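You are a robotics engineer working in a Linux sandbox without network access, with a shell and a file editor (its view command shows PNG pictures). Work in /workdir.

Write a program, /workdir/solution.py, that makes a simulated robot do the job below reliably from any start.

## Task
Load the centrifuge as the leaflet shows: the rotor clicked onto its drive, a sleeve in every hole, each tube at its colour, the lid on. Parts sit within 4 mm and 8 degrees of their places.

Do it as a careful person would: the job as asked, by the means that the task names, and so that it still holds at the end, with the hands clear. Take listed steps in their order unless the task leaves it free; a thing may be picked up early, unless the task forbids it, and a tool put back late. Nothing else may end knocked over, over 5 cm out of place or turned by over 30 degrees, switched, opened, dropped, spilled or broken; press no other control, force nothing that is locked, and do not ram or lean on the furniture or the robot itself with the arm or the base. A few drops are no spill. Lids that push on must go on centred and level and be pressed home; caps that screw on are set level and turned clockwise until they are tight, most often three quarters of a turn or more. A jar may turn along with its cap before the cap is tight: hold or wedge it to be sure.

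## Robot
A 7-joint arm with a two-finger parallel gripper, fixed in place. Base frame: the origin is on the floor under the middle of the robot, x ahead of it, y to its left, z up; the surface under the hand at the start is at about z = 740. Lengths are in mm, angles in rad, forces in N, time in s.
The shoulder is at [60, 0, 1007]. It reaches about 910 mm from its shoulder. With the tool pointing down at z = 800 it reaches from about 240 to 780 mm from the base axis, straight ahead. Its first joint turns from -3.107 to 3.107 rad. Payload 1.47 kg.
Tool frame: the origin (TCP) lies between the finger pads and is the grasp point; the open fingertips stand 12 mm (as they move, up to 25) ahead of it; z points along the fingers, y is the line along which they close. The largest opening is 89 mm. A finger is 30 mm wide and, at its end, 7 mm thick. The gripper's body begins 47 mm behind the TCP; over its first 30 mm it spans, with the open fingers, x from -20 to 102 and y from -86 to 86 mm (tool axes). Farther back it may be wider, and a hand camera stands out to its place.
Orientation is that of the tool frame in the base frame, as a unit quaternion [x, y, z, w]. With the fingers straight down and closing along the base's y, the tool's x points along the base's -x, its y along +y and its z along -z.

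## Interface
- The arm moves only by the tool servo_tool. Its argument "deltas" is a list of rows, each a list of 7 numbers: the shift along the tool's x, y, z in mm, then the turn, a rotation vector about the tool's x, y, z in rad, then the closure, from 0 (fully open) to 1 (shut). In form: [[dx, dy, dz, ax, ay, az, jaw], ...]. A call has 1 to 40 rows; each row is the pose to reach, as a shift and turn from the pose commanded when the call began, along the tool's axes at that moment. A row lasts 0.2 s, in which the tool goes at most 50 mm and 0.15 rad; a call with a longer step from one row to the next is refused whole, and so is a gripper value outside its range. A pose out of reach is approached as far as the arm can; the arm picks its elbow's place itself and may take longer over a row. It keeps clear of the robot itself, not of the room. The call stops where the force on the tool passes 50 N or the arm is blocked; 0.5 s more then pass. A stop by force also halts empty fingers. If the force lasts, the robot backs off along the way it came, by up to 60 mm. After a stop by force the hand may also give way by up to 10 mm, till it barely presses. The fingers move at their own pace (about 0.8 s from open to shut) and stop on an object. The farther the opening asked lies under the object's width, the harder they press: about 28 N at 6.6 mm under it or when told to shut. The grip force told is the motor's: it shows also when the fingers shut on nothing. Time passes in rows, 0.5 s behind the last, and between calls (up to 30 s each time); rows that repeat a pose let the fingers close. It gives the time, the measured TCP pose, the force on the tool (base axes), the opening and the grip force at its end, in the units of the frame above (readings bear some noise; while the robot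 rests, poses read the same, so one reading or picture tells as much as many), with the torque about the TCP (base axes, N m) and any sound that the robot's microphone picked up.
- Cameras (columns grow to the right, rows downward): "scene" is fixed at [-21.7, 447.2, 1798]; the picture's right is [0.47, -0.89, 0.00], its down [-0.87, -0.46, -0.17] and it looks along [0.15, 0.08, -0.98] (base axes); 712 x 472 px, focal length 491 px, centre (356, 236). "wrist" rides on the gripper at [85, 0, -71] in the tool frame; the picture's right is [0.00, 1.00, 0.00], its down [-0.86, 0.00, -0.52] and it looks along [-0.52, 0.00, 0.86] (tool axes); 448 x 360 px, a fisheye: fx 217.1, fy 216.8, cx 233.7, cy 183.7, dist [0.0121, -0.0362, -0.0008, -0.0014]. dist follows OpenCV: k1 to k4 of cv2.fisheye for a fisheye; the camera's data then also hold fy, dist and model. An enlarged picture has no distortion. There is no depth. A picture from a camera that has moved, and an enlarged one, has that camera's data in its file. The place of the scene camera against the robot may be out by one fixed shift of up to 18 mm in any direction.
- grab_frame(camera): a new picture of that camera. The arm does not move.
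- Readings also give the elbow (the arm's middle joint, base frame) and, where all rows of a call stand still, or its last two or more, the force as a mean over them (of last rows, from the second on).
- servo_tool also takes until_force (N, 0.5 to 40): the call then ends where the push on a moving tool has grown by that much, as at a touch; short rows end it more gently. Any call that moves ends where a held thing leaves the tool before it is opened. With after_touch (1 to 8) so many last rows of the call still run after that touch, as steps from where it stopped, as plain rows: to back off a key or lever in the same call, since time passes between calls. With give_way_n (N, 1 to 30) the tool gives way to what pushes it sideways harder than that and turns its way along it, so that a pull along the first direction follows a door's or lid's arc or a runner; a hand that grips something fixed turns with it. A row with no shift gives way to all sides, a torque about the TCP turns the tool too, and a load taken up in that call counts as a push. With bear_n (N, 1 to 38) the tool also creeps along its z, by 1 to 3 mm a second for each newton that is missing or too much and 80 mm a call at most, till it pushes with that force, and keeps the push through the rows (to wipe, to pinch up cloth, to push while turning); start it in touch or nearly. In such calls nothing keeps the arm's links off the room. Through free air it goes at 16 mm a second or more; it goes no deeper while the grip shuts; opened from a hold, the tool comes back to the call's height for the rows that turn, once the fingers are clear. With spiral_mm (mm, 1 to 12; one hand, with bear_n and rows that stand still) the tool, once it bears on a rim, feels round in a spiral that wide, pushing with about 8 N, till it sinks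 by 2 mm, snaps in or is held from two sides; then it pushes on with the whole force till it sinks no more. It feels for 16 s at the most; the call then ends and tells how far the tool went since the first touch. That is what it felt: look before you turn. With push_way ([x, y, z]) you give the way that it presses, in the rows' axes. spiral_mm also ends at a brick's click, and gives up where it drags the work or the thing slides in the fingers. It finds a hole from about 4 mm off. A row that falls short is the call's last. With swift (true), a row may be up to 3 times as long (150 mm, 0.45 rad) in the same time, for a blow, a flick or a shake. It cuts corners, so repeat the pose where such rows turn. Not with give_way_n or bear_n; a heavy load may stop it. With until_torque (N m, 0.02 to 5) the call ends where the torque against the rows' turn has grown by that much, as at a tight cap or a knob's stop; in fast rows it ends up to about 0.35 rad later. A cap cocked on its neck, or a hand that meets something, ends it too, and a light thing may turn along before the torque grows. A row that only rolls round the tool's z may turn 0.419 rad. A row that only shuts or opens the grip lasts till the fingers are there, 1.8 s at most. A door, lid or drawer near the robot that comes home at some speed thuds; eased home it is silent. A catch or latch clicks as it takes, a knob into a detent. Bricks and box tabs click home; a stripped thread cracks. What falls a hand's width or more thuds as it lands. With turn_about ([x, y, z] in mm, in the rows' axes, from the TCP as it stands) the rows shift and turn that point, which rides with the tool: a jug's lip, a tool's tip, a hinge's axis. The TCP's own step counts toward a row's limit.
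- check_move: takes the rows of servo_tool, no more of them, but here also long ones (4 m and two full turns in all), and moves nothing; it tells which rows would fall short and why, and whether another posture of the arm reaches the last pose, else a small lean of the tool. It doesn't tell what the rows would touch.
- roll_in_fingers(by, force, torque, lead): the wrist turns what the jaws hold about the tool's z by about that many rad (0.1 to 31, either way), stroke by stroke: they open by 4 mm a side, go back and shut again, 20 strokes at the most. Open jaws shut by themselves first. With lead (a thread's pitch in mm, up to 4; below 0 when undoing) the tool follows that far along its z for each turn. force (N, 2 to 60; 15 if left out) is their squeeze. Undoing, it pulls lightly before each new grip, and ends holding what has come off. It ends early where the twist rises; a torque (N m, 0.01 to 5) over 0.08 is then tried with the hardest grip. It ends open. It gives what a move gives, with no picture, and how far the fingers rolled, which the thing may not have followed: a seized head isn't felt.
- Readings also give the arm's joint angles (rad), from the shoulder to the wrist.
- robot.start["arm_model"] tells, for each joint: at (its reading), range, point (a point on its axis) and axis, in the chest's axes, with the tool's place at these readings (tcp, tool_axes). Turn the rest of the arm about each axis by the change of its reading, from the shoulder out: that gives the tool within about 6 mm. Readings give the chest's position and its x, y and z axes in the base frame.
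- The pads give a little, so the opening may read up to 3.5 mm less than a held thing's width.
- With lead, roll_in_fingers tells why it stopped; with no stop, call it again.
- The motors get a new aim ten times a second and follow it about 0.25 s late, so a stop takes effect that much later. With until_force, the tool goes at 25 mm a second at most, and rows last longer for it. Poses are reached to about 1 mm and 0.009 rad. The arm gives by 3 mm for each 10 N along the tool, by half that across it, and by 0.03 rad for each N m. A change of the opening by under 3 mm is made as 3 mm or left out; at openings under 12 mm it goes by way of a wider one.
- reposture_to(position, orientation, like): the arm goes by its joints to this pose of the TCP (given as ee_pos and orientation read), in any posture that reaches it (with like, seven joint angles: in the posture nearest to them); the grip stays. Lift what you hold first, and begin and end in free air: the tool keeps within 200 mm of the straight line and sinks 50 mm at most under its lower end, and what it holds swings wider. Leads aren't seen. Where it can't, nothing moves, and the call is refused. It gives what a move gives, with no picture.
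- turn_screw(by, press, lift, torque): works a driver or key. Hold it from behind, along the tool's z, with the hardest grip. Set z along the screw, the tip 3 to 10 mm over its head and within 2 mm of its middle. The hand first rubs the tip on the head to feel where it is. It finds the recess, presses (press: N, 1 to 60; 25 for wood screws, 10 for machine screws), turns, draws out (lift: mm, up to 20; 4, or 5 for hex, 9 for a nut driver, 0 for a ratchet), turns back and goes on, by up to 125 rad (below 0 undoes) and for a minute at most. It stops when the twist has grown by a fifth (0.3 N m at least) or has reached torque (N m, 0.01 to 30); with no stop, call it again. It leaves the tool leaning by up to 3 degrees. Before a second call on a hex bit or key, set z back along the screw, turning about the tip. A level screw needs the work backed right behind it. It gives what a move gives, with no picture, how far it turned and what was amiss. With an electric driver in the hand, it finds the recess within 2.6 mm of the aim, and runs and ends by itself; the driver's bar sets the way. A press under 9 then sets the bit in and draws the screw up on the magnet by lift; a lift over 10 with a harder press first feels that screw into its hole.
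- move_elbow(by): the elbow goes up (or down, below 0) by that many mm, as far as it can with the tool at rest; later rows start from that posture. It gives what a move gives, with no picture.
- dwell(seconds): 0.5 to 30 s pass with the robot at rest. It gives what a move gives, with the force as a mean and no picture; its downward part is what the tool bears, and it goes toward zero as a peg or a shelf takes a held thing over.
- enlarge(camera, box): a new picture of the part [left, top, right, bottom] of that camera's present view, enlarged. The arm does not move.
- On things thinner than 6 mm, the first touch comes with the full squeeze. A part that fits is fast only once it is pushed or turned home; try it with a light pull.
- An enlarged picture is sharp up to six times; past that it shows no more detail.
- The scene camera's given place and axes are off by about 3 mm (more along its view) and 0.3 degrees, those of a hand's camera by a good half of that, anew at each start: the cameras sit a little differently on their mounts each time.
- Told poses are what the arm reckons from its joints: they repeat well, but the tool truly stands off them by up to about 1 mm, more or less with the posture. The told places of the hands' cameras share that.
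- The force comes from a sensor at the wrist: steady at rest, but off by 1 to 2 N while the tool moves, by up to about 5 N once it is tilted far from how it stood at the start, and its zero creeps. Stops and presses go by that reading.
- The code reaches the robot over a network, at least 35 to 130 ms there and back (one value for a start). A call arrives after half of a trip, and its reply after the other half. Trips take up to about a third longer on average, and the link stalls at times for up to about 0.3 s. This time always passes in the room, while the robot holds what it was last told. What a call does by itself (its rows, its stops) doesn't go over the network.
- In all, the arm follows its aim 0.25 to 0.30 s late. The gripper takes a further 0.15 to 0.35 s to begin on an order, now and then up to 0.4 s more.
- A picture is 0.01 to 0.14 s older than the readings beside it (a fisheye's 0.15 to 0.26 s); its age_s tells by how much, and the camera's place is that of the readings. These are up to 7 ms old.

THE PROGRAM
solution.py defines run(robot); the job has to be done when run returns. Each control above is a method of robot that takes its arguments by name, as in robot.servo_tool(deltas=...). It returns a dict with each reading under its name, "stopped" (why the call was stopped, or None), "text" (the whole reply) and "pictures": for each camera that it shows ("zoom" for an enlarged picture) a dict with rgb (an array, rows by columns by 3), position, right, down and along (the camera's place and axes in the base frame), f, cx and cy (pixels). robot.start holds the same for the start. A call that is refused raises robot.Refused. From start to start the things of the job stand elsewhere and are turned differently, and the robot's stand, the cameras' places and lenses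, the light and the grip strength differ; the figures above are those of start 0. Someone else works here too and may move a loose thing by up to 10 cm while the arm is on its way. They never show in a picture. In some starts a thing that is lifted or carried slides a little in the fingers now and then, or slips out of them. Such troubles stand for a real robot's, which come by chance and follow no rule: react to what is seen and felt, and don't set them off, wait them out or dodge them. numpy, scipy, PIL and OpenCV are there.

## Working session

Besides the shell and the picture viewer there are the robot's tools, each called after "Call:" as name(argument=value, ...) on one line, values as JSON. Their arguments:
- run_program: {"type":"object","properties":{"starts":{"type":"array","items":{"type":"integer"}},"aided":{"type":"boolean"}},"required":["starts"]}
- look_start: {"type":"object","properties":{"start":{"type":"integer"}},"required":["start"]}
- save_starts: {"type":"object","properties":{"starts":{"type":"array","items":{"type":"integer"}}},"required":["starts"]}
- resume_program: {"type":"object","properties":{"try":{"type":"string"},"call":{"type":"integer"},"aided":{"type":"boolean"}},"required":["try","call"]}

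Start 0 reads:
t: 0.0
ee_pos: [396.7, 320.8, 1071.7]
orientation: [0.0, 1.0, 0.001, 0.001]
ft_force: [0.0, 0.0, 0.0]
wrist_torque: [0.0, 0.0, 0.0]
grip_width: 88.8
gripper_force: 0.1
joint angles: [0.759, -0.049, 0.002, 1.798, 0.0, 1.391, -2.381]
elbow: [87.0, 26.0, 1302.0]
chest position: [-0.2, 0.1, 1007.1]
chest axes: [[1.0, 0.0, 0.0], [0.0, 1.0, 0.0], [0.0, 0.0, 1.0]]
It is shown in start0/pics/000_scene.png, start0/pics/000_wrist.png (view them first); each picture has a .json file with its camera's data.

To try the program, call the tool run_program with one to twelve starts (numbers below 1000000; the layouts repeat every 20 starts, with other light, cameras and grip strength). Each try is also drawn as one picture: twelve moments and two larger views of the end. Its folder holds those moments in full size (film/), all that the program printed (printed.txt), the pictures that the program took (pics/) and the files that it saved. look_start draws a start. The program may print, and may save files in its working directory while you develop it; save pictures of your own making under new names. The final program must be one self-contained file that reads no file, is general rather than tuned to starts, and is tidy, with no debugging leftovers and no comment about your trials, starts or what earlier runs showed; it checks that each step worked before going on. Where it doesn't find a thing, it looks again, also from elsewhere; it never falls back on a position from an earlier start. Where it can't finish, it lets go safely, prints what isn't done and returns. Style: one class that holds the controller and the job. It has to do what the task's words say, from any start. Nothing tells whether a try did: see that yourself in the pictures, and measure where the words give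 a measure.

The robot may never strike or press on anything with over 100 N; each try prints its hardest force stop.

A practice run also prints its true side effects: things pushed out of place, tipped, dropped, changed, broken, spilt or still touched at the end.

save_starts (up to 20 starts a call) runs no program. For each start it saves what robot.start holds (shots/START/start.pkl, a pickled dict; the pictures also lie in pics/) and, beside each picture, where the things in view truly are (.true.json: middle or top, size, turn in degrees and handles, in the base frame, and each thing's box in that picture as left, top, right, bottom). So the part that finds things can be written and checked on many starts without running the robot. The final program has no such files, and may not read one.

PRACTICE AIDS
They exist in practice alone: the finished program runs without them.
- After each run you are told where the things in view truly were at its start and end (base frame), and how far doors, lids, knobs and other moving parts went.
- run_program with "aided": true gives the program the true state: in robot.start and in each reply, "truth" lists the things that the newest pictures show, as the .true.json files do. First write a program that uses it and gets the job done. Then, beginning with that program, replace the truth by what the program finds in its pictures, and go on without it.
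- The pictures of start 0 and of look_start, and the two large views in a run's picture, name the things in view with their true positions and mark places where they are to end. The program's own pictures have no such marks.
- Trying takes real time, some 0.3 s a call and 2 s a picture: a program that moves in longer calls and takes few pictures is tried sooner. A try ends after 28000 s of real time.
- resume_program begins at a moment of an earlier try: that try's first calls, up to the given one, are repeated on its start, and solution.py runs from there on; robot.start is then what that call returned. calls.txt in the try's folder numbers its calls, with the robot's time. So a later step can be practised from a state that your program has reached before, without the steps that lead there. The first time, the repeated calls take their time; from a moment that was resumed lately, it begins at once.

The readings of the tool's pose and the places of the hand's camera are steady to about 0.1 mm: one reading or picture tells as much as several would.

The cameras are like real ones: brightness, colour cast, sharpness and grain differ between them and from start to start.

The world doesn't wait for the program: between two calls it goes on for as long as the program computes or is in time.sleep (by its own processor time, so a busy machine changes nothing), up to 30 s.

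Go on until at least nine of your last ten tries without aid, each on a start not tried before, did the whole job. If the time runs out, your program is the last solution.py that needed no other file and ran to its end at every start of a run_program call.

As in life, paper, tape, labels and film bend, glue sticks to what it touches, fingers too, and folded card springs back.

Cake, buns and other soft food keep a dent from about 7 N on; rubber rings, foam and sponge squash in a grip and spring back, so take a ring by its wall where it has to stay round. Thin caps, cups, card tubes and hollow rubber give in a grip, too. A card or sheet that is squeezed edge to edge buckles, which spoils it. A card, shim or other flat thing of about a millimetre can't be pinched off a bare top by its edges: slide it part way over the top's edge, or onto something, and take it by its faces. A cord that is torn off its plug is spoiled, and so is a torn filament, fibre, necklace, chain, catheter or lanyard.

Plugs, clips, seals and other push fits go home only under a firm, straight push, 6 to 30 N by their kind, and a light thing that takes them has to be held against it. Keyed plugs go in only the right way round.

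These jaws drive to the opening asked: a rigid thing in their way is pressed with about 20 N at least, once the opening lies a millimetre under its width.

```bash
cd /workdir; ls -laR . | head -50; cat start0/pics/*.json; nproc; free -g; python3 -c "import cv2, scipy, numpy; print(cv2.__version__, scipy.__version__, numpy.__version__)"
```

```text
.:
total 16
drwxr-xr-x  4 agent agent 4096 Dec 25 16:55 .
drwxr-xr-x 22 root  root  4096 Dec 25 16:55 ..
drwxr-xr-x  2 agent agent 4096 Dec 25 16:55 pics
drwxr-xr-x  3 agent agent 4096 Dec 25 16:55 start0

./pics:
total 8
drwxr-xr-x 2 agent agent 4096 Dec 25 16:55 .
drwxr-xr-x 4 agent agent 4096 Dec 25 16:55 ..

./start0:
total 12
drwxr-xr-x 3 agent agent 4096 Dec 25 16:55 .
drwxr-xr-x 4 agent agent 4096 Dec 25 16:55 ..
drwxr-xr-x 2 agent agent 4096 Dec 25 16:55 pics

./start0/pics:
total 748
drwxr-xr-x 2 agent agent   4096 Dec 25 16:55 .
drwxr-xr-x 3 agent agent   4096 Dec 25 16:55 ..
-rw-r--r-- 1 agent agent    196 Jan  1  1970 000_scene.json
-rw-r--r-- 1 agent agent 531907 Jan  1  1970 000_scene.png
-rw-r--r-- 1 agent agent    271 Jan  1  1970 000_wrist.json
-rw-r--r-- 1 agent agent 213499 Jan  1  1970 000_wrist.png
{"position": [-21.7, 447.2, 1798.0], "right": [0.4653, -0.8851, 0.0], "down": [-0.8715, -0.4582, -0.1747], "along": [0.1546, 0.0813, -0.9846], "f": 490.7, "cx": 356.0, "cy": 236.0, "age_s": 0.052}{"position": [311.2, 320.3, 1142.7], "right": [-0.0001, 1.0, 0.0011], "down": [0.8557, -0.0005, 0.5175], "along": [0.5175, 0.0009, -0.8557], "f": 217.1, "cx": 233.7, "cy": 183.7, "fy": 216.8, "dist": [0.0121, -0.0362, -0.0008, -0.0014], "model": "fisheye", "age_s": 0.24}2
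               total        used        free      shared  buff/cache   available
Mem:               3           0           3           0           0           3
Swap:              0           0           0
4.12.0 1.16.1 2.3.5
```

View /workdir/start0/pics/000_scene.png

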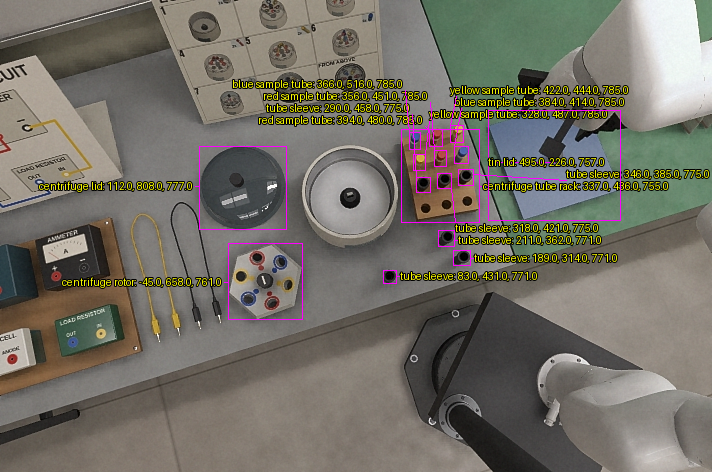

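View /workdir/start0/pics/000_wrist.png

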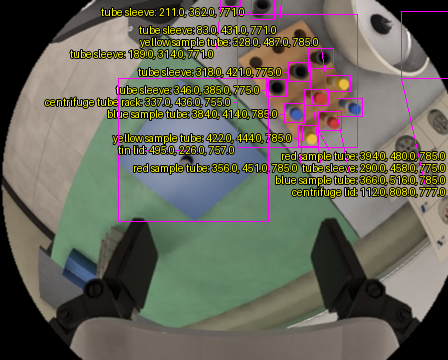

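Call:
save_starts(starts=[0,1,2,3,4,5,6,7,8,9,10,11,12,13,14,15,16,17,18,19])

```text
shots/0: start.pkl, pics/000_scene.true.json, pics/000_wrist.true.json
shots/1: start.pkl, pics/000_scene.true.json, pics/000_wrist.true.json
shots/2: start.pkl, pics/000_scene.true.json, pics/000_wrist.true.json
shots/3: start.pkl, pics/000_scene.true.json, pics/000_wrist.true.json
shots/4: start.pkl, pics/000_scene.true.json, pics/000_wrist.true.json
shots/5: start.pkl, pics/000_scene.true.json, pics/000_wrist.true.json
shots/6: start.pkl, pics/000_scene.true.json, pics/000_wrist.true.json
shots/7: start.pkl, pics/000_scene.true.json, pics/000_wrist.true.json
shots/8: start.pkl, pics/000_scene.true.json, pics/000_wrist.true.json
shots/9: start.pkl, pics/000_scene.true.json, pics/000_wrist.true.json
shots/10: start.pkl, pics/000_scene.true.json, pics/000_wrist.true.json
shots/11: start.pkl, pics/000_scene.true.json, pics/000_wrist.true.json
shots/12: start.pkl, pics/000_scene.true.json, pics/000_wrist.true.json
shots/13: start.pkl, pics/000_scene.true.json, pics/000_wrist.true.json
shots/14: start.pkl, pics/000_scene.true.json, pics/000_wrist.true.json
shots/15: start.pkl, pics/000_scene.true.json, pics/000_wrist.true.json
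shots/16: start.pkl, pics/000_scene.true.json, pics/000_wrist.true.json
shots/17: start.pkl, pics/000_scene.true.json, pics/000_wrist.true.json
shots/18: start.pkl, pics/000_scene.true.json, pics/000_wrist.true.json
shots/19: start.pkl, pics/000_scene.true.json, pics/000_wrist.true.json
```

```bash
cd /workdir; ls -R shots/0; cat shots/0/pics/000_scene.true.json; echo; python3 -c "
import pickle
d=pickle.load(open('shots/0/start.pkl','rb'))
for k,v in d.items():
    if k=='pictures':
        for c,p in v.items(): print(c,{a:(b if a!='rgb' else b.shape) for a,b in p.items()})
    else: print(k,':',v)
"
```

```text
shots/0:
pics
start.pkl

shots/0/pics:
000_scene.json
000_scene.png
000_scene.true.json
000_wrist.json
000_wrist.png
000_wrist.true.json
{"time_s": 0.0, "things": [{"name": "tube sleeve", "centre": [83.0, 431.0, 771.0], "size": [26.0, 26.0, 62.0], "yaw": 155.0, "tilt": 0, "foot_top_z": [740.0, 802.0], "box": [383, 270, 396, 283]}, {"name": "red sample tube", "centre": [394.0, 480.0, 785.0], "size": [18.0, 18.0, 82.0], "yaw": -52.0, "tilt": 0, "foot_top_z": [744.0, 826.0], "box": [429, 129, 442, 146]}, {"name": "tube sleeve", "centre": [211.0, 362.0, 771.0], "size": [26.0, 26.0, 62.0], "yaw": 30.0, "tilt": 0, "foot_top_z": [740.0, 802.0], "box": [438, 230, 454, 246]}, {"name": "yellow sample tube", "centre": [328.0, 487.0, 785.0], "size": [18.0, 18.0, 82.0], "yaw": -52.0, "tilt": 0, "foot_top_z": [744.0, 826.0], "box": [413, 154, 425, 170]}, {"name": "tube sleeve", "centre": [189.0, 314.0, 771.0], "size": [26.0, 26.0, 62.0], "yaw": -136.0, "tilt": 0, "foot_top_z": [740.0, 802.0], "box": [453, 250, 470, 265]}, {"name": "blue sample tube", "centre": [384.0, 414.0, 785.0], "size": [18.0, 18.0, 82.0], "yaw": -52.0, "tilt": 0, "foot_top_z": [744.0, 826.0], "box": [454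, 146, 468, 163]}, {"name": "tube sleeve", "centre": [290.0, 458.0, 775.0], "size": [26.0, 26.0, 62.0], "yaw": -52.0, "tilt": 0, "foot_top_z": [744.0, 806.0], "box": [416, 177, 430, 192]}, {"name": "red sample tube", "centre": [356.0, 451.0, 785.0], "size": [18.0, 18.0, 82.0], "yaw": -52.0, "tilt": 0, "foot_top_z": [744.0, 826.0], "box": [434, 150, 446, 166]}, {"name": "tube sleeve", "centre": [318.0, 421.0, 775.0], "size": [26.0, 26.0, 62.0], "yaw": -52.0, "tilt": 0, "foot_top_z": [744.0, 806.0], "box": [437, 173, 451, 188]}, {"name": "yellow sample tube", "centre": [422.0, 444.0, 785.0], "size": [18.0, 18.0, 82.0], "yaw": -52.0, "tilt": 0, "foot_top_z": [744.0, 826.0], "box": [450, 125, 463, 142]}, {"name": "tube sleeve", "centre": [346.0, 385.0, 775.0], "size": [26.0, 26.0, 62.0], "yaw": -52.0, "tilt": 0, "foot_top_z": [744.0, 806.0], "box": [458, 169, 473, 185]}, {"name": "blue sample tube", "centre": [366.0, 516.0, 785.0], "size": [18.0, 18.0, 82.0], "yaw": -52.0, "tilt": 0, "foot_top_z": [744.0, 826.0], "box": [409, 132, 420, 149]}, {"name": "centrifuge lid", "centre": [112.0, 808.0, 777.0], "size": [190.0, 190.0, 74.0], "yaw": -48.0, "tilt": 0, "foot_top_z": [740.0, 814.0], "box": [199, 146, 286, 229]}, {"name": "centrifuge rotor", "centre": [-45.0, 658.0, 761.0], "size": [142.0, 164.0, 42.0], "yaw": -132.0, "tilt": 0, "foot_top_z": [740.0, 782.0], "box": [228, 243, 302, 319]}, {"name": "centrifuge tube rack", "centre": [337.0, 436.0, 755.0], "size": [134.0, 186.0, 30.0], "yaw": -52.0, "tilt": 0, "foot_top_z": [740.0, 770.0], "box": [401, 129, 479, 222]}, {"name": "tin lid", "centre": [495.0, 226.0, 757.0], "size": [228.0, 228.0, 34.0], "yaw": -45.0, "tilt": 0, "foot_top_z": [740.0, 774.0], "box": [488, 110, 620, 220]}]}
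stopped : None
text : t: 0.0
ee_pos: [396.7, 320.8, 1071.7]
orientation: [0.0, 1.0, 0.001, 0.001]
ft_force: [0.0, 0.0, 0.0]
wrist_torque: [0.0, 0.0, 0.0]
grip_width: 88.8
gripper_force: 0.1
joint angles: [0.759, -0.049, 0.002, 1.798, 0.0, 1.391, -2.381]
elbow: [87.0, 26.0, 1302.0]
chest position: [-0.2, 0.1, 1007.1]
chest axes: [[1.0, 0.0, 0.0], [0.0, 1.0, 0.0], [0.0, 0.0, 1.0]]
t : 0.0
ee_pos : [396.7, 320.8, 1071.7]
orientation : [0.0, 1.0, 0.001, 0.001]
ft_force : [0.0, 0.0, 0.0]
wrist_torque : [0.0, 0.0, 0.0]
grip_width : 88.8
gripper_force : 0.1
joint angles : [0.759, -0.049, 0.002, 1.798, 0.0, 1.391, -2.381]
elbow : [87.0, 26.0, 1302.0]
chest position : [-0.2, 0.1, 1007.1]
chest axes : [[1.0, 0.0, 0.0], [0.0, 1.0, 0.0], [0.0, 0.0, 1.0]]
scene {'position': array([ -21.7,  447.2, 1798. ]), 'right': array([ 0.4653, -0.8851,  0.    ]), 'down': array([-0.8715, -0.4582, -0.1747]), 'along': array([ 0.1546,  0.0813, -0.9846]), 'f': 490.7, 'cx': 356.0, 'cy': 236.0, 'age_s': 0.052, 'rgb': (472, 712, 3)}
wrist {'position': array([ 311.2,  320.3, 1142.7]), 'right': array([-1.0e-04,  1.0e+00,  1.1e-03]), 'down': array([ 8.557e-01, -5.000e-04,  5.175e-01]), 'along': array([ 0.5175,  0.0009, -0.8557]), 'f': 217.1, 'cx': 233.7, 'cy': 183.7, 'fy': 216.8, 'dist': array([ 0.0121, -0.0362, -0.0008, -0.0014]), 'model': 'fisheye', 'age_s': 0.24, 'rgb': (360, 448, 3)}
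arm_model : {'at': [0.75992, -0.04957, 0.00105, 1.79734, 0.0, 1.39173, -2.3808], 'range': [[-3.05433, 3.05433], [-2.02458, 2.05949], [-3.05433, 3.05433], [-0.05236, 3.15905], [-3.05433, 3.05433], [-1.65806, 3.10669], [-3.05433, 3.05433]], 'point': [[60.0, 0.0, 0.0], [60.0, 0.0, 0.0], [49.5, -10.0, 292.6], [87.4, 26.2, 295.2], [341.5, 268.1, 311.2], [341.5, 268.1, 311.2], [396.7, 320.6, 214.4]], 'axis': [[0.0, 0.0, 1.0], [-0.6889, 0.7249, 0.0], [-0.0359, -0.0341, 0.9988], [-0.6896, 0.7242, -0.0001], [0.7129, 0.6788, -0.1761], [-0.6896, 0.7242, 0.0], [0.0015, 0.0014, -1.0]], 'slides': [False, False, False, False, False, False, False], 'tcp': [396.9, 320.8, 64.6], 'tool_axes': [[-1.0, -0.0001, -0.0015], [-0.0001, 1.0, 0.0014], [0.0015, 0.0014, -1.0]]}
```

View /workdir/shots/0/pics/000_scene.png

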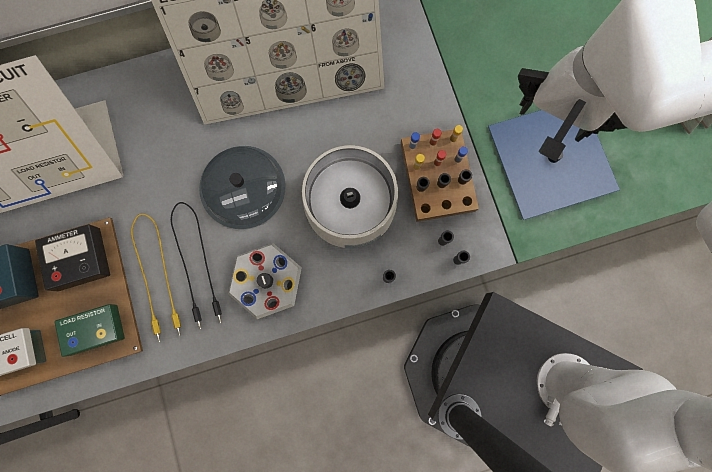

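```bash
cd /workdir; mkdir -p tmp; python3 -c "
from PIL import Image, ImageDraw
for k in range(4):
    ims=[Image.open(f'shots/{i}/pics/000_scene.png') for i in range(k*6,min(20,k*6+6))]
    W,H=ims[0].size
    M=Image.new('RGB',(W*2,H*3))
    for j,im in enumerate(ims):
        ImageDraw.Draw(im).text((5,5),str(k*6+j),fill=(255,0,0))
        M.paste(im,((j%2)*W,(j//2)*H))
    M.save(f'tmp/m{k}.png')
import json,pickle
for i in range(20):
    d=pickle.load(open(f'shots/{i}/start.pkl','rb'))
    s=d['pictures']['scene']
    print(i,d['ee_pos'],d['orientation'],d['chest position'],s['position'],s['along'],s['f'],s['rgb'].shape, d['pictures']['wrist']['f'])
"
```

```text
0 [396.7, 320.8, 1071.7] [0.0, 1.0, 0.001, 0.001] [-0.2, 0.1, 1007.1] [ -21.7  447.2 1798. ] [ 0.1546  0.0813 -0.9846] 490.7 (472, 712, 3) 217.1
1 [-29.8, 506.7, 1077.4] [0.0, 1.0, 0.0, 0.0] [-0.0, 0.1, 1007.0] [  -5.1  603.3 1774.1] [ 0.286  -0.116  -0.9512] 499.2 (472, 712, 3) 217.1
2 [423.7, 236.7, 1021.7] [0.0, 1.0, 0.0, 0.001] [-0.0, -0.1, 1007.0] [ 174.3  315.4 1737.5] [ 0.129   0.2093 -0.9693] 465.3 (472, 712, 3) 217.1
3 [427.0, 320.3, 1049.4] [0.0, 1.0, 0.0, 0.0] [0.1, 0.1, 1006.9] [ -34.6  549.  1751.6] [ 0.3077 -0.1036 -0.9458] 496.7 (472, 712, 3) 217.1
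4 [377.4, 377.6, 1096.0] [0.0, 1.0, 0.0, 0.0] [-0.1, -0.0, 1007.0] [-120.   499.1 1772.1] [ 0.2825  0.0782 -0.9561] 517.3 (472, 712, 3) 217.1
5 [331.2, 135.0, 1062.2] [0.0, 1.0, 0.0, 0.0] [0.1, 0.1, 1006.9] [  88.8  625.4 1765.3] [ 0.2173 -0.1114 -0.9697] 497.2 (472, 712, 3) 217.1
6 [455.8, -34.4, 1099.4] [0.0, 1.0, 0.0, 0.0] [0.2, 0.0, 1006.9] [ 179.1  206.9 1765.1] [ 0.2465 -0.1366 -0.9595] 492.5 (472, 712, 3) 217.1
7 [405.2, 348.0, 1059.3] [0.001, 1.0, 0.0, 0.0] [0.0, 0.1, 1006.9] [  10.3  551.  1742.1] [ 0.3167 -0.085  -0.9447] 475.8 (472, 712, 3) 217.1
8 [170.2, 504.0, 1069.6] [0.001, 1.0, 0.0, 0.0] [-0.1, 0.0, 1007.0] [ 221.2  245.  2129.6] [-2.000e-04  1.842e-01 -9.829e-01] 648.4 (472, 712, 3) 217.1
9 [411.3, 304.0, 1051.9] [-0.001, 1.0, 0.0, 0.0] [0.1, -0.1, 1007.0] [ 188.5  427.1 1765.5] [ 0.253  -0.2441 -0.9362] 546.4 (472, 712, 3) 217.1
10 [139.8, 506.9, 1097.0] [0.0, 1.0, 0.001, 0.0] [-0.1, 0.1, 1006.9] [ 323.6  220.  1773.7] [ 0.0691  0.2329 -0.97  ] 603.3 (472, 712, 3) 217.1
11 [391.3, 24.0, 1090.9] [0.0, 1.0, 0.0, 0.0] [-0.1, 0.0, 1007.0] [ 253.1  404.4 1766.2] [ 0.2315 -0.1786 -0.9563] 543.7 (472, 712, 3) 217.1
12 [463.8, -128.1, 1091.3] [0.0, 1.0, 0.0, 0.0] [0.0, 0.0, 1007.0] [ 199.3  356.  2102.7] [ 0.2724 -0.0535 -0.9607] 648.4 (472, 712, 3) 217.1
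13 [374.4, 116.8, 1083.9] [0.0, 1.0, 0.0, 0.002] [-0.1, -0.0, 1006.9] [ 246.3 -122.4 1728.2] [ 0.221   0.2024 -0.954 ] 535.7 (472, 712, 3) 217.1
14 [374.9, 113.2, 1073.1] [-0.001, 1.0, 0.0, 0.0] [-0.1, -0.1, 1006.9] [ 380.4  592.3 1711.9] [ 0.1383 -0.3665 -0.9201] 485.3 (472, 712, 3) 217.1
15 [469.1, 255.2, 1110.3] [0.0, 1.0, 0.0, 0.0] [-0.0, -0.1, 1007.1] [ -71.9  443.3 1750.4] [ 0.3797  0.0117 -0.925 ] 535.4 (472, 712, 3) 217.1
16 [61.4, 441.7, 1037.0] [0.001, 1.0, 0.0, 0.0] [-0.1, -0.0, 1007.0] [  91.8  435.7 1759.3] [ 0.2051  0.0203 -0.9785] 518.2 (472, 712, 3) 217.1
17 [63.6, -371.3, 1108.7] [0.0, 1.0, 0.0, 0.0] [0.1, -0.1, 1007.2] [ 221.7   41.9 1721.9] [ 0.2351 -0.3317 -0.9136] 648.4 (472, 712, 3) 217.1
18 [-4.9, 417.5, 1050.6] [0.0, 1.0, 0.0, 0.0] [0.1, 0.0, 1007.0] [ 179.3  315.3 1763. ] [ 0.1611  0.1612 -0.9737] 452.3 (472, 712, 3) 217.1
19 [441.0, -81.8, 1077.1] [-0.001, 1.0, -0.001, 0.0] [-0.0, 0.0, 1006.9] [ 290.5  276.4 1737.6] [ 0.1948 -0.0948 -0.9762] 542.2 (472, 712, 3) 217.1
```

View /workdir/tmp/m0.png

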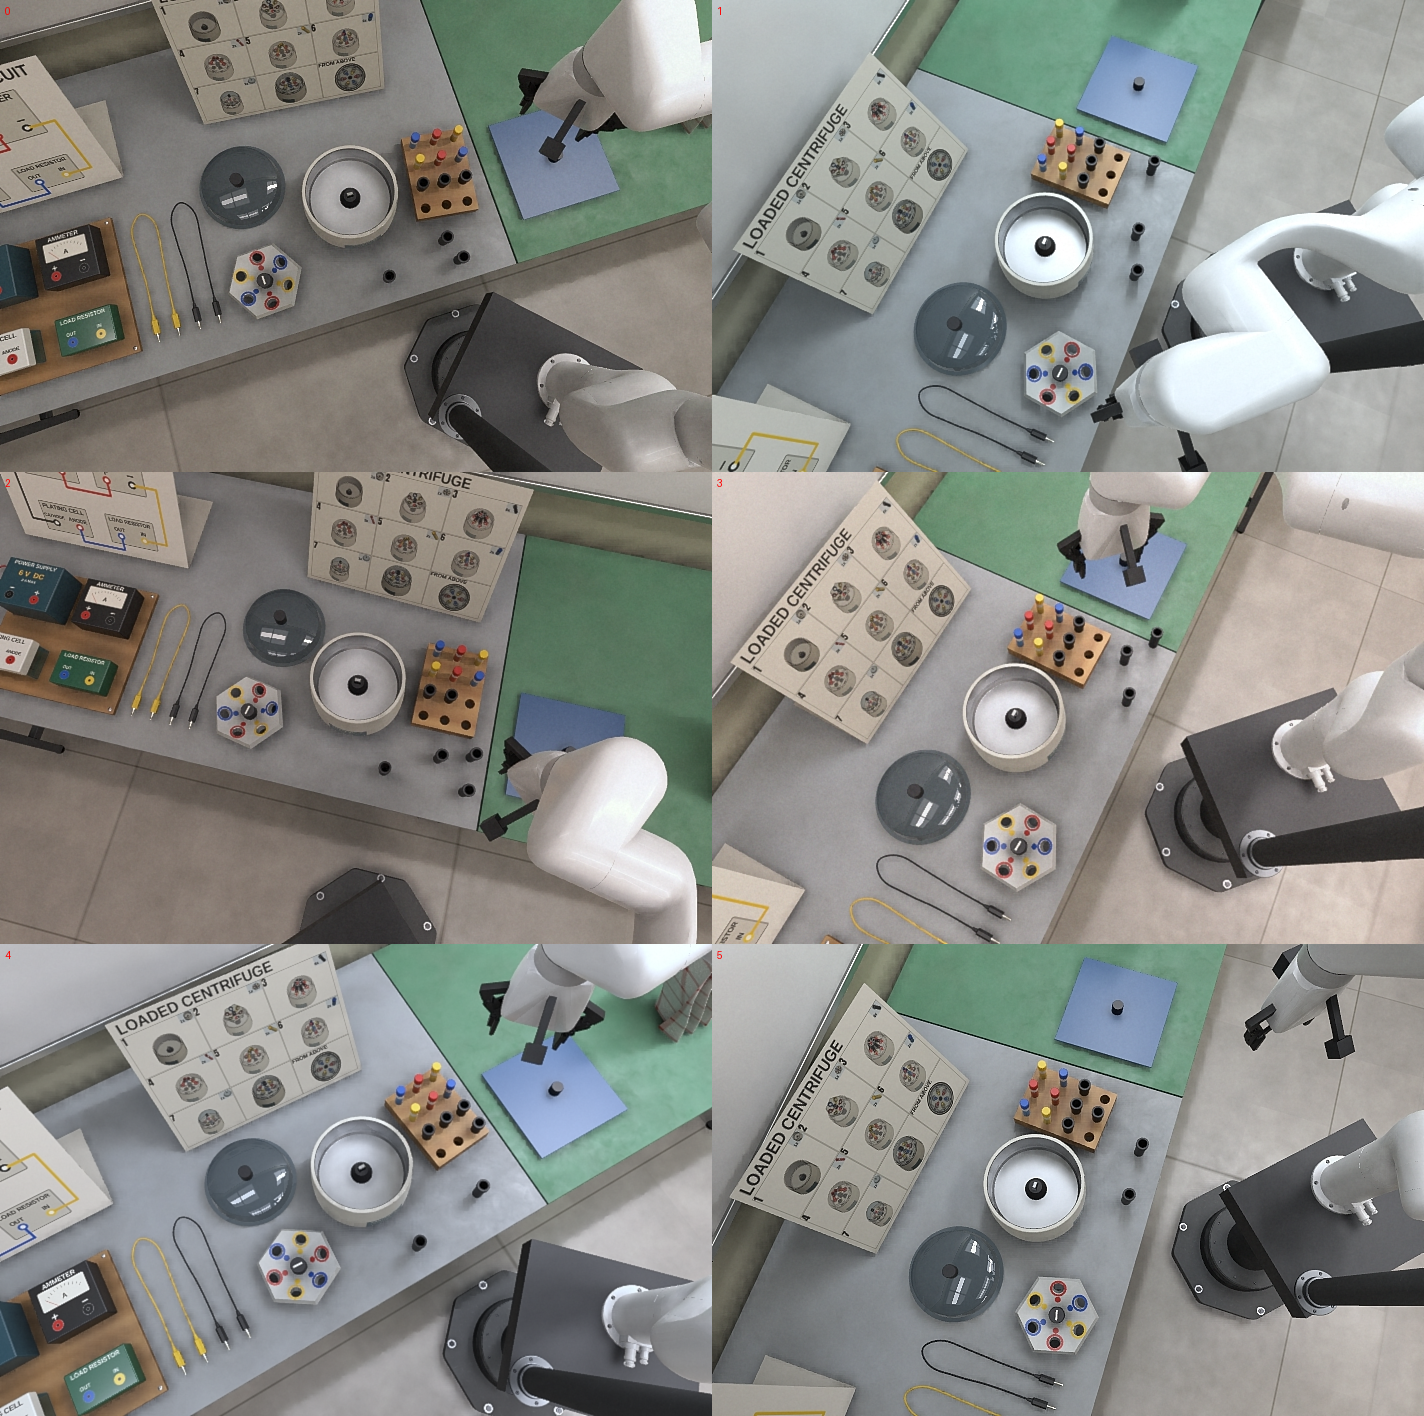

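View /workdir/tmp/m1.png

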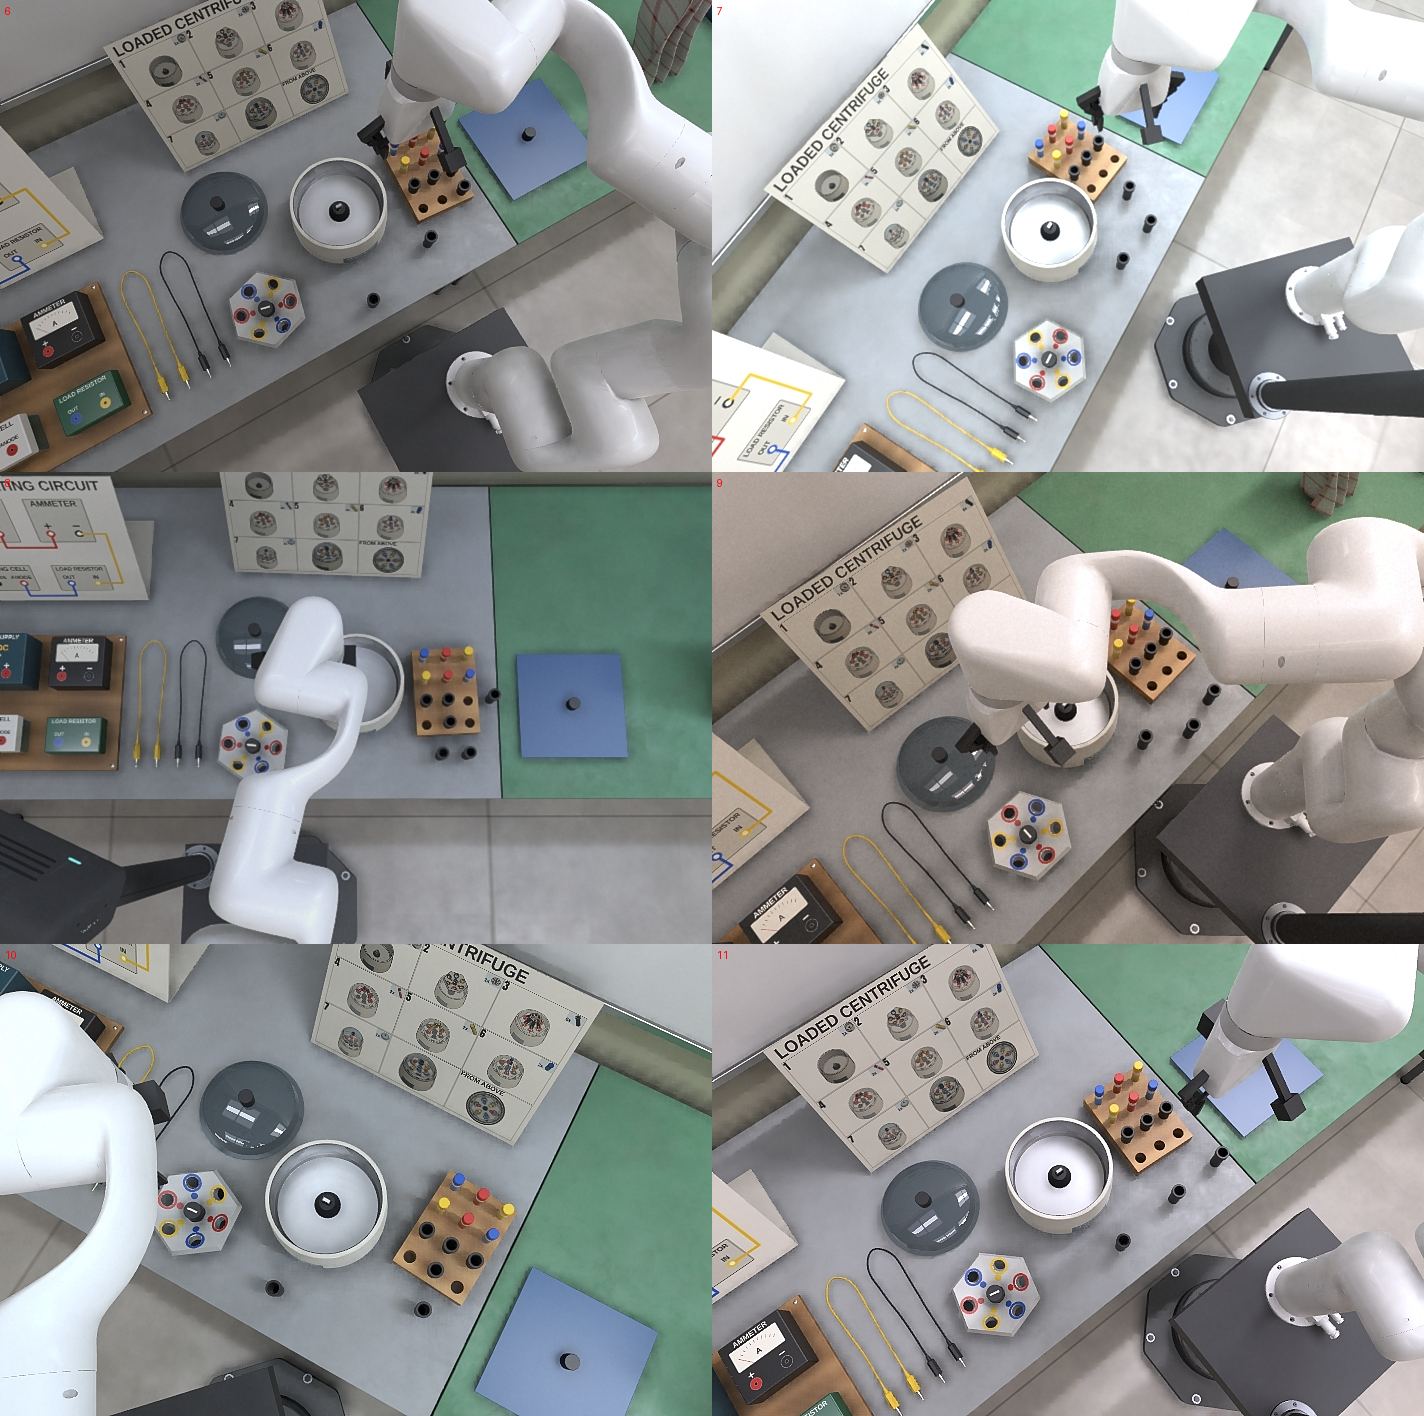

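View /workdir/tmp/m2.png

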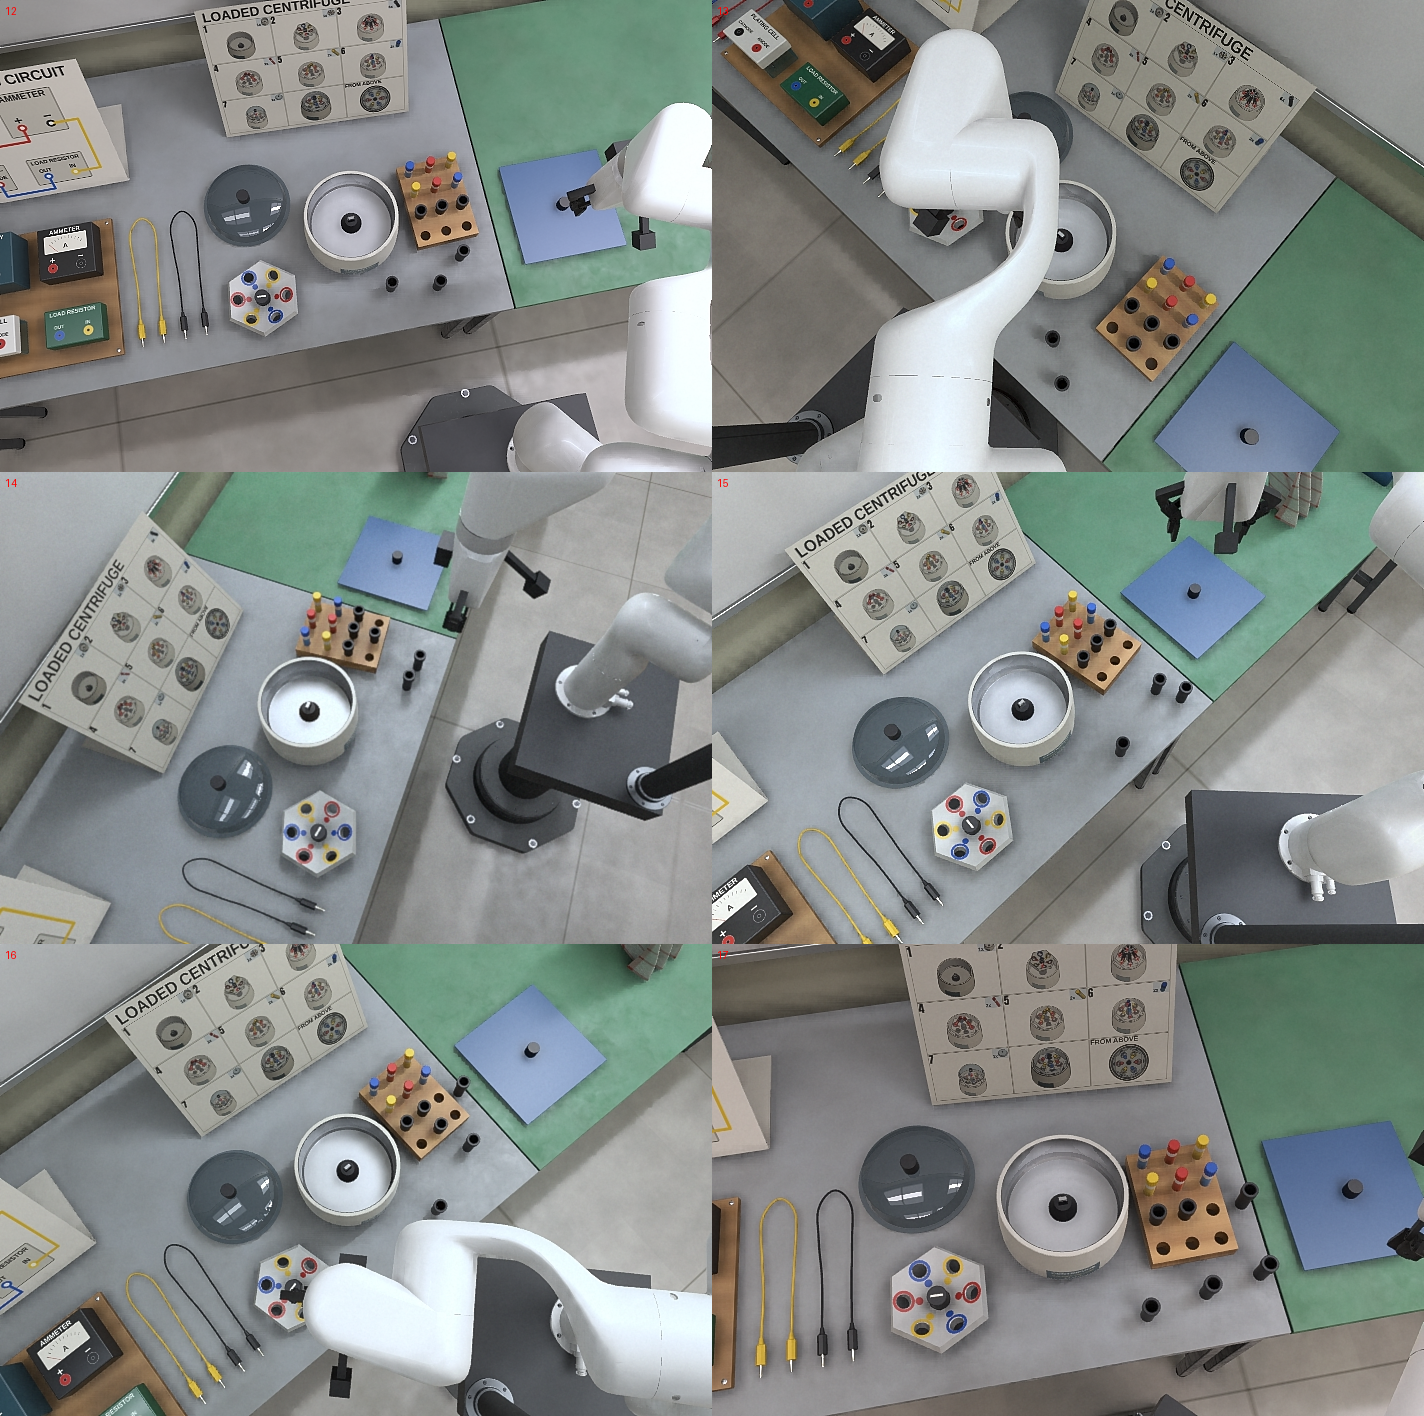

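```bash
cd /workdir; python3 -c "
import json,pickle,numpy as np
names=set()
for i in range(20):
    t=json.load(open(f'shots/{i}/pics/000_scene.true.json'))['things']
    names|={x['name'] for x in t}
    print(i, ' | '.join(f\"{x['name'].split()[-1]} {x['centre'][0]:.0f},{x['centre'][1]:.0f} r{np.hypot(*x['centre'][:2]):.0f} y{x['yaw']:.0f} z{x['foot_top_z']}\" for x in t if x['name'] in('centrifuge lid','centrifuge rotor','centrifuge tube rack')), ' loose:',[(x['centre'][0],x['centre'][1],round(np.hypot(*x['centre'][:2]))) for x in t if x['name']=='tube sleeve' and x['foot_top_z'][0]<min(y['foot_top_z'][0] for y in t)+2], sum(x['name']=='tube sleeve' for x in t))
print(names)
"
```

```text
0 lid 112,808 r816 y-48 z[740.0, 814.0] | rotor -45,658 r660 y-132 z[740.0, 782.0] | rack 337,436 r551 y-52 z[740.0, 770.0]  loose: [(83.0, 431.0, 439), (211.0, 362.0, 419), (189.0, 314.0, 366)] 6
1 lid 212,765 r794 y-40 z[740.0, 814.0] | rotor 52,608 r610 y-50 z[740.0, 782.0]  loose: [(179.0, 389.0, 428), (259.0, 351.0, 436), (388.0, 255.0, 464)] 6
2 lid 269,799 r843 y-45 z[740.0, 814.0] | rotor 106,660 r668 y-146 z[740.0, 782.0] | rack 503,473 r690 y-45 z[740.0, 770.0]  loose: [(287.0, 402.0, 494), (399.0, 362.0, 539), (404.0, 276.0, 489), (460.0, 328.0, 565)] 6
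3 lid 216,767 r797 y130 z[740.0, 814.0] | rotor 60,613 r616 y-49 z[740.0, 782.0] | rack 446,403 r601 y-46 z[740.0, 770.0]  loose: [(273.0, 309.0, 412), (364.0, 280.0, 459), (383.0, 204.0, 434)] 6
4 lid 127,799 r809 y-45 z[740.0, 814.0] | rotor -15,650 r650 y132 z[740.0, 782.0] | rack 363,461 r587 y-39 z[740.0, 770.0]  loose: [(86.0, 436.0, 444), (226.0, 342.0, 410)] 6
5 lid 260,797 r838 y-43 z[740.0, 814.0] | rotor 96,653 r660 y-30 z[740.0, 782.0]  loose: [(237.0, 420.0, 482), (317.0, 345.0, 469)] 6
6 lid 629,289 r692 y-97 z[740.0, 814.0] | rotor 392,299 r493 y-102 z[740.0, 782.0] | rack 491,-139 r510 y-94 z[740.0, 770.0]  loose: [(300.0, 104.0, 318), (355.0, -63.0, 361)] 6
7 lid 235,726 r763 y-50 z[740.0, 814.0] | rotor 79,578 r583 y-42 z[740.0, 782.0] | rack 499,402 r641 y-52 z[740.0, 770.0]  loose: [(233.0, 378.0, 444), (385.0, 317.0, 499), (298.0, 297.0, 421)] 6
8 lid 8,664 r664 y1 z[740.0, 814.0] | rotor 5,420 r420 y-5 z[740.0, 782.0] | rack 416,537 r679 y3 z[740.0, 770.0]  loose: [(403.0, 400.0, 568), (460.0, 402.0, 611), (515.0, 523.0, 734)] 6
9 lid 540,403 r674 y-87 z[740.0, 814.0] | rotor 328,383 r504 y179 z[740.0, 782.0]  loose: [(255.0, 25.0, 256), (302.0, 105.0, 320), (273.0, -57.0, 279)] 6
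10 lid 250,658 r704 y-41 z[740.0, 814.0] | rotor 112,498 r510 y-40 z[740.0, 782.0]  loose: [(212.0, 331.0, 393), (432.0, 230.0, 489)] 6
11 lid 610,452 r759 y-90 z[740.0, 814.0] | rotor 396,447 r597 y77 z[740.0, 782.0] | rack 504,22 r504 y-94 z[740.0, 770.0]  loose: [(327.0, 208.0, 388), (336.0, 68.0, 343), (343.0, -47.0, 346)] 6
12 lid 694,490 r850 y91 z[740.0, 814.0] | rotor 479,486 r682 y-95 z[740.0, 782.0] | rack 618,81 r623 y-87 z[740.0, 770.0]  loose: [(453.0, 217.0, 502), (437.0, 119.0, 453), (490.0, 57.0, 493)] 6
13 lid 575,291 r644 y-90 z[740.0, 814.0] | rotor 352,294 r459 y-100 z[740.0, 782.0] | rack 463,-145 r485 y-91 z[740.0, 770.0]  loose: [(304.0, -34.0, 306), (259.0, -97.0, 277)] 6
14 lid 699,476 r846 y-91 z[740.0, 814.0] | rotor 488,490 r692 y-99 z[740.0, 782.0] | rack 604,62 r607 y-84 z[740.0, 770.0]  loose: [(429.0, 127.0, 447), (422.0, 72.0, 428)] 6
15 lid 240,786 r822 y-40 z[740.0, 814.0] | rotor 77,626 r631 y-137 z[740.0, 782.0] | rack 462,424 r627 y-35 z[740.0, 770.0]  loose: [(233.0, 352.0, 422), (368.0, 279.0, 462), (352.0, 229.0, 420)] 6
16 lid 233,693 r731 y-45 z[740.0, 814.0] | rotor 69,553 r557 y-30 z[740.0, 782.0]  loose: [(247.0, 293.0, 383), (383.0, 239.0, 451), (499.0, 264.0, 565)] 6
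17 lid 674,-180 r698 y-135 z[740.0, 814.0] | rotor 512,-46 r514 y43 z[740.0, 782.0] | rack 299,-386 r488 y-134 z[740.0, 770.0]  loose: [(246.0, -209.0, 323), (190.0, -289.0, 346), (138.0, -363.0, 388), (218.0, -450.0, 500)] 6
18 lid 285,768 r819 y-46 z[740.0, 814.0] | rotor 142,589 r606 y-49 z[740.0, 782.0]  loose: [(274.0, 387.0, 474), (337.0, 341.0, 479), (387.0, 271.0, 472)] 6
19 lid 599,430 r737 y-88 z[740.0, 814.0] | rotor 370,434 r570 y-97 z[740.0, 782.0] | rack 519,21 r519 y-90 z[740.0, 770.0]  loose: [(414.0, 68.0, 420), (346.0, 2.0, 346), (390.0, -61.0, 395)] 6
{'centrifuge tube rack', 'tube sleeve', 'yellow sample tube', 'tin lid', 'bench centrifuge', 'centrifuge lid', 'blue sample tube', 'centrifuge rotor', 'black banana plug', 'red sample tube'}
```

```bash
cd /workdir; python3 -c "
import json
for i in range(20):
  for c in ('scene','wrist'):
    t=json.load(open(f'shots/{i}/pics/000_{c}.true.json'))['things']
    for x in t:
        if x['name']=='bench centrifuge': print(i,c,x)
"
cat > solution.py <<'E'
def run(robot):
    for box in ([210,0,330,80],[320,0,440,80],[210,50,330,130],[320,50,440,130],[220,80,340,160],[350,80,470,160],[165,295,295,415],[280,180,425,345],[405,180,545,330],[140,170,275,295]):
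        r=robot.enlarge(camera='scene',box=box)
        print(r['text'], {k:(v if k!='rgb' else v.shape) for k,v in r['pictures']['zoom'].items()})
E
```

```text
6 scene {'name': 'bench centrifuge', 'centre': [495.0, 75.0, 796.0], 'size': [200.0, 200.0, 112.0], 'yaw': -90.0, 'tilt': 0, 'foot_top_z': [740.0, 852.0], 'box': [290, 157, 387, 263]}
6 wrist {'name': 'bench centrifuge', 'centre': [495.0, 75.0, 796.0], 'size': [200.0, 200.0, 112.0], 'yaw': -90.0, 'tilt': 0, 'foot_top_z': [740.0, 852.0], 'box': [239, 79, 355, 197]}
7 scene {'name': 'bench centrifuge', 'centre': [332.0, 509.0, 796.0], 'size': [200.0, 200.0, 112.0], 'yaw': -45.0, 'tilt': 0, 'foot_top_z': [740.0, 852.0], 'box': [289, 178, 385, 282]}
7 wrist {'name': 'bench centrifuge', 'centre': [332.0, 509.0, 796.0], 'size': [200.0, 200.0, 112.0], 'yaw': -45.0, 'tilt': 0, 'foot_top_z': [740.0, 852.0], 'box': [263, 7, 412, 155]}
8 scene {'name': 'bench centrifuge', 'centre': [225.0, 545.0, 796.0], 'size': [200.0, 200.0, 112.0], 'yaw': 0.0, 'tilt': 0, 'foot_top_z': [740.0, 852.0], 'box': [322, 162, 404, 263]}
8 wrist {'name': 'bench centrifuge', 'centre': [225.0, 545.0, 796.0], 'size': [200.0, 200.0, 112.0], 'yaw': 0.0, 'tilt': 0, 'foot_top_z': [740.0, 852.0], 'box': [196, 88, 322, 213]}
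9 scene {'name': 'bench centrifuge', 'centre': [445.0, 175.0, 796.0], 'size': [200.0, 200.0, 112.0], 'yaw': -90.0, 'tilt': 0, 'foot_top_z': [740.0, 852.0], 'box': [305, 199, 407, 296]}
9 wrist {'name': 'bench centrifuge', 'centre': [445.0, 175.0, 796.0], 'size': [200.0, 200.0, 112.0], 'yaw': -90.0, 'tilt': 0, 'foot_top_z': [740.0, 852.0], 'box': [87, 74, 218, 209]}
10 scene {'name': 'bench centrifuge', 'centre': [332.0, 438.0, 796.0], 'size': [200.0, 200.0, 112.0], 'yaw': -45.0, 'tilt': 0, 'foot_top_z': [740.0, 852.0], 'box': [265, 195, 388, 324]}
10 wrist {'name': 'bench centrifuge', 'centre': [332.0, 438.0, 796.0], 'size': [200.0, 200.0, 112.0], 'yaw': -45.0, 'tilt': 0, 'foot_top_z': [740.0, 852.0], 'box': [151, 153, 247, 254]}
11 scene {'name': 'bench centrifuge', 'centre': [495.0, 225.0, 796.0], 'size': [200.0, 200.0, 112.0], 'yaw': -90.0, 'tilt': 0, 'foot_top_z': [740.0, 852.0], 'box': [293, 173, 401, 290]}
11 wrist {'name': 'bench centrifuge', 'centre': [495.0, 225.0, 796.0], 'size': [200.0, 200.0, 112.0], 'yaw': -90.0, 'tilt': 0, 'foot_top_z': [740.0, 852.0], 'box': [279, 114, 383, 227]}
13 scene {'name': 'bench centrifuge', 'centre': [445.0, 75.0, 796.0], 'size': [200.0, 200.0, 112.0], 'yaw': -90.0, 'tilt': 0, 'foot_top_z': [740.0, 852.0], 'box': [293, 180, 404, 299]}
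13 wrist {'name': 'bench centrifuge', 'centre': [445.0, 75.0, 796.0], 'size': [200.0, 200.0, 112.0], 'yaw': -90.0, 'tilt': 0, 'foot_top_z': [740.0, 852.0], 'box': [149, 95, 270, 216]}
14 scene {'name': 'bench centrifuge', 'centre': [595.0, 275.0, 796.0], 'size': [200.0, 200.0, 112.0], 'yaw': -90.0, 'tilt': 0, 'foot_top_z': [740.0, 852.0], 'box': [257, 185, 358, 293]}
14 wrist {'name': 'bench centrifuge', 'centre': [595.0, 275.0, 796.0], 'size': [200.0, 200.0, 112.0], 'yaw': -90.0, 'tilt': 0, 'foot_top_z': [740.0, 852.0], 'box': [258, 170, 357, 269]}
16 scene {'name': 'bench centrifuge', 'centre': [297.0, 474.0, 796.0], 'size': [200.0, 200.0, 112.0], 'yaw': -45.0, 'tilt': 0, 'foot_top_z': [740.0, 852.0], 'box': [294, 170, 400, 282]}
16 wrist {'name': 'bench centrifuge', 'centre': [297.0, 474.0, 796.0], 'size': [200.0, 200.0, 112.0], 'yaw': -45.0, 'tilt': 0, 'foot_top_z': [740.0, 852.0], 'box': [199, 185, 305, 287]}
```

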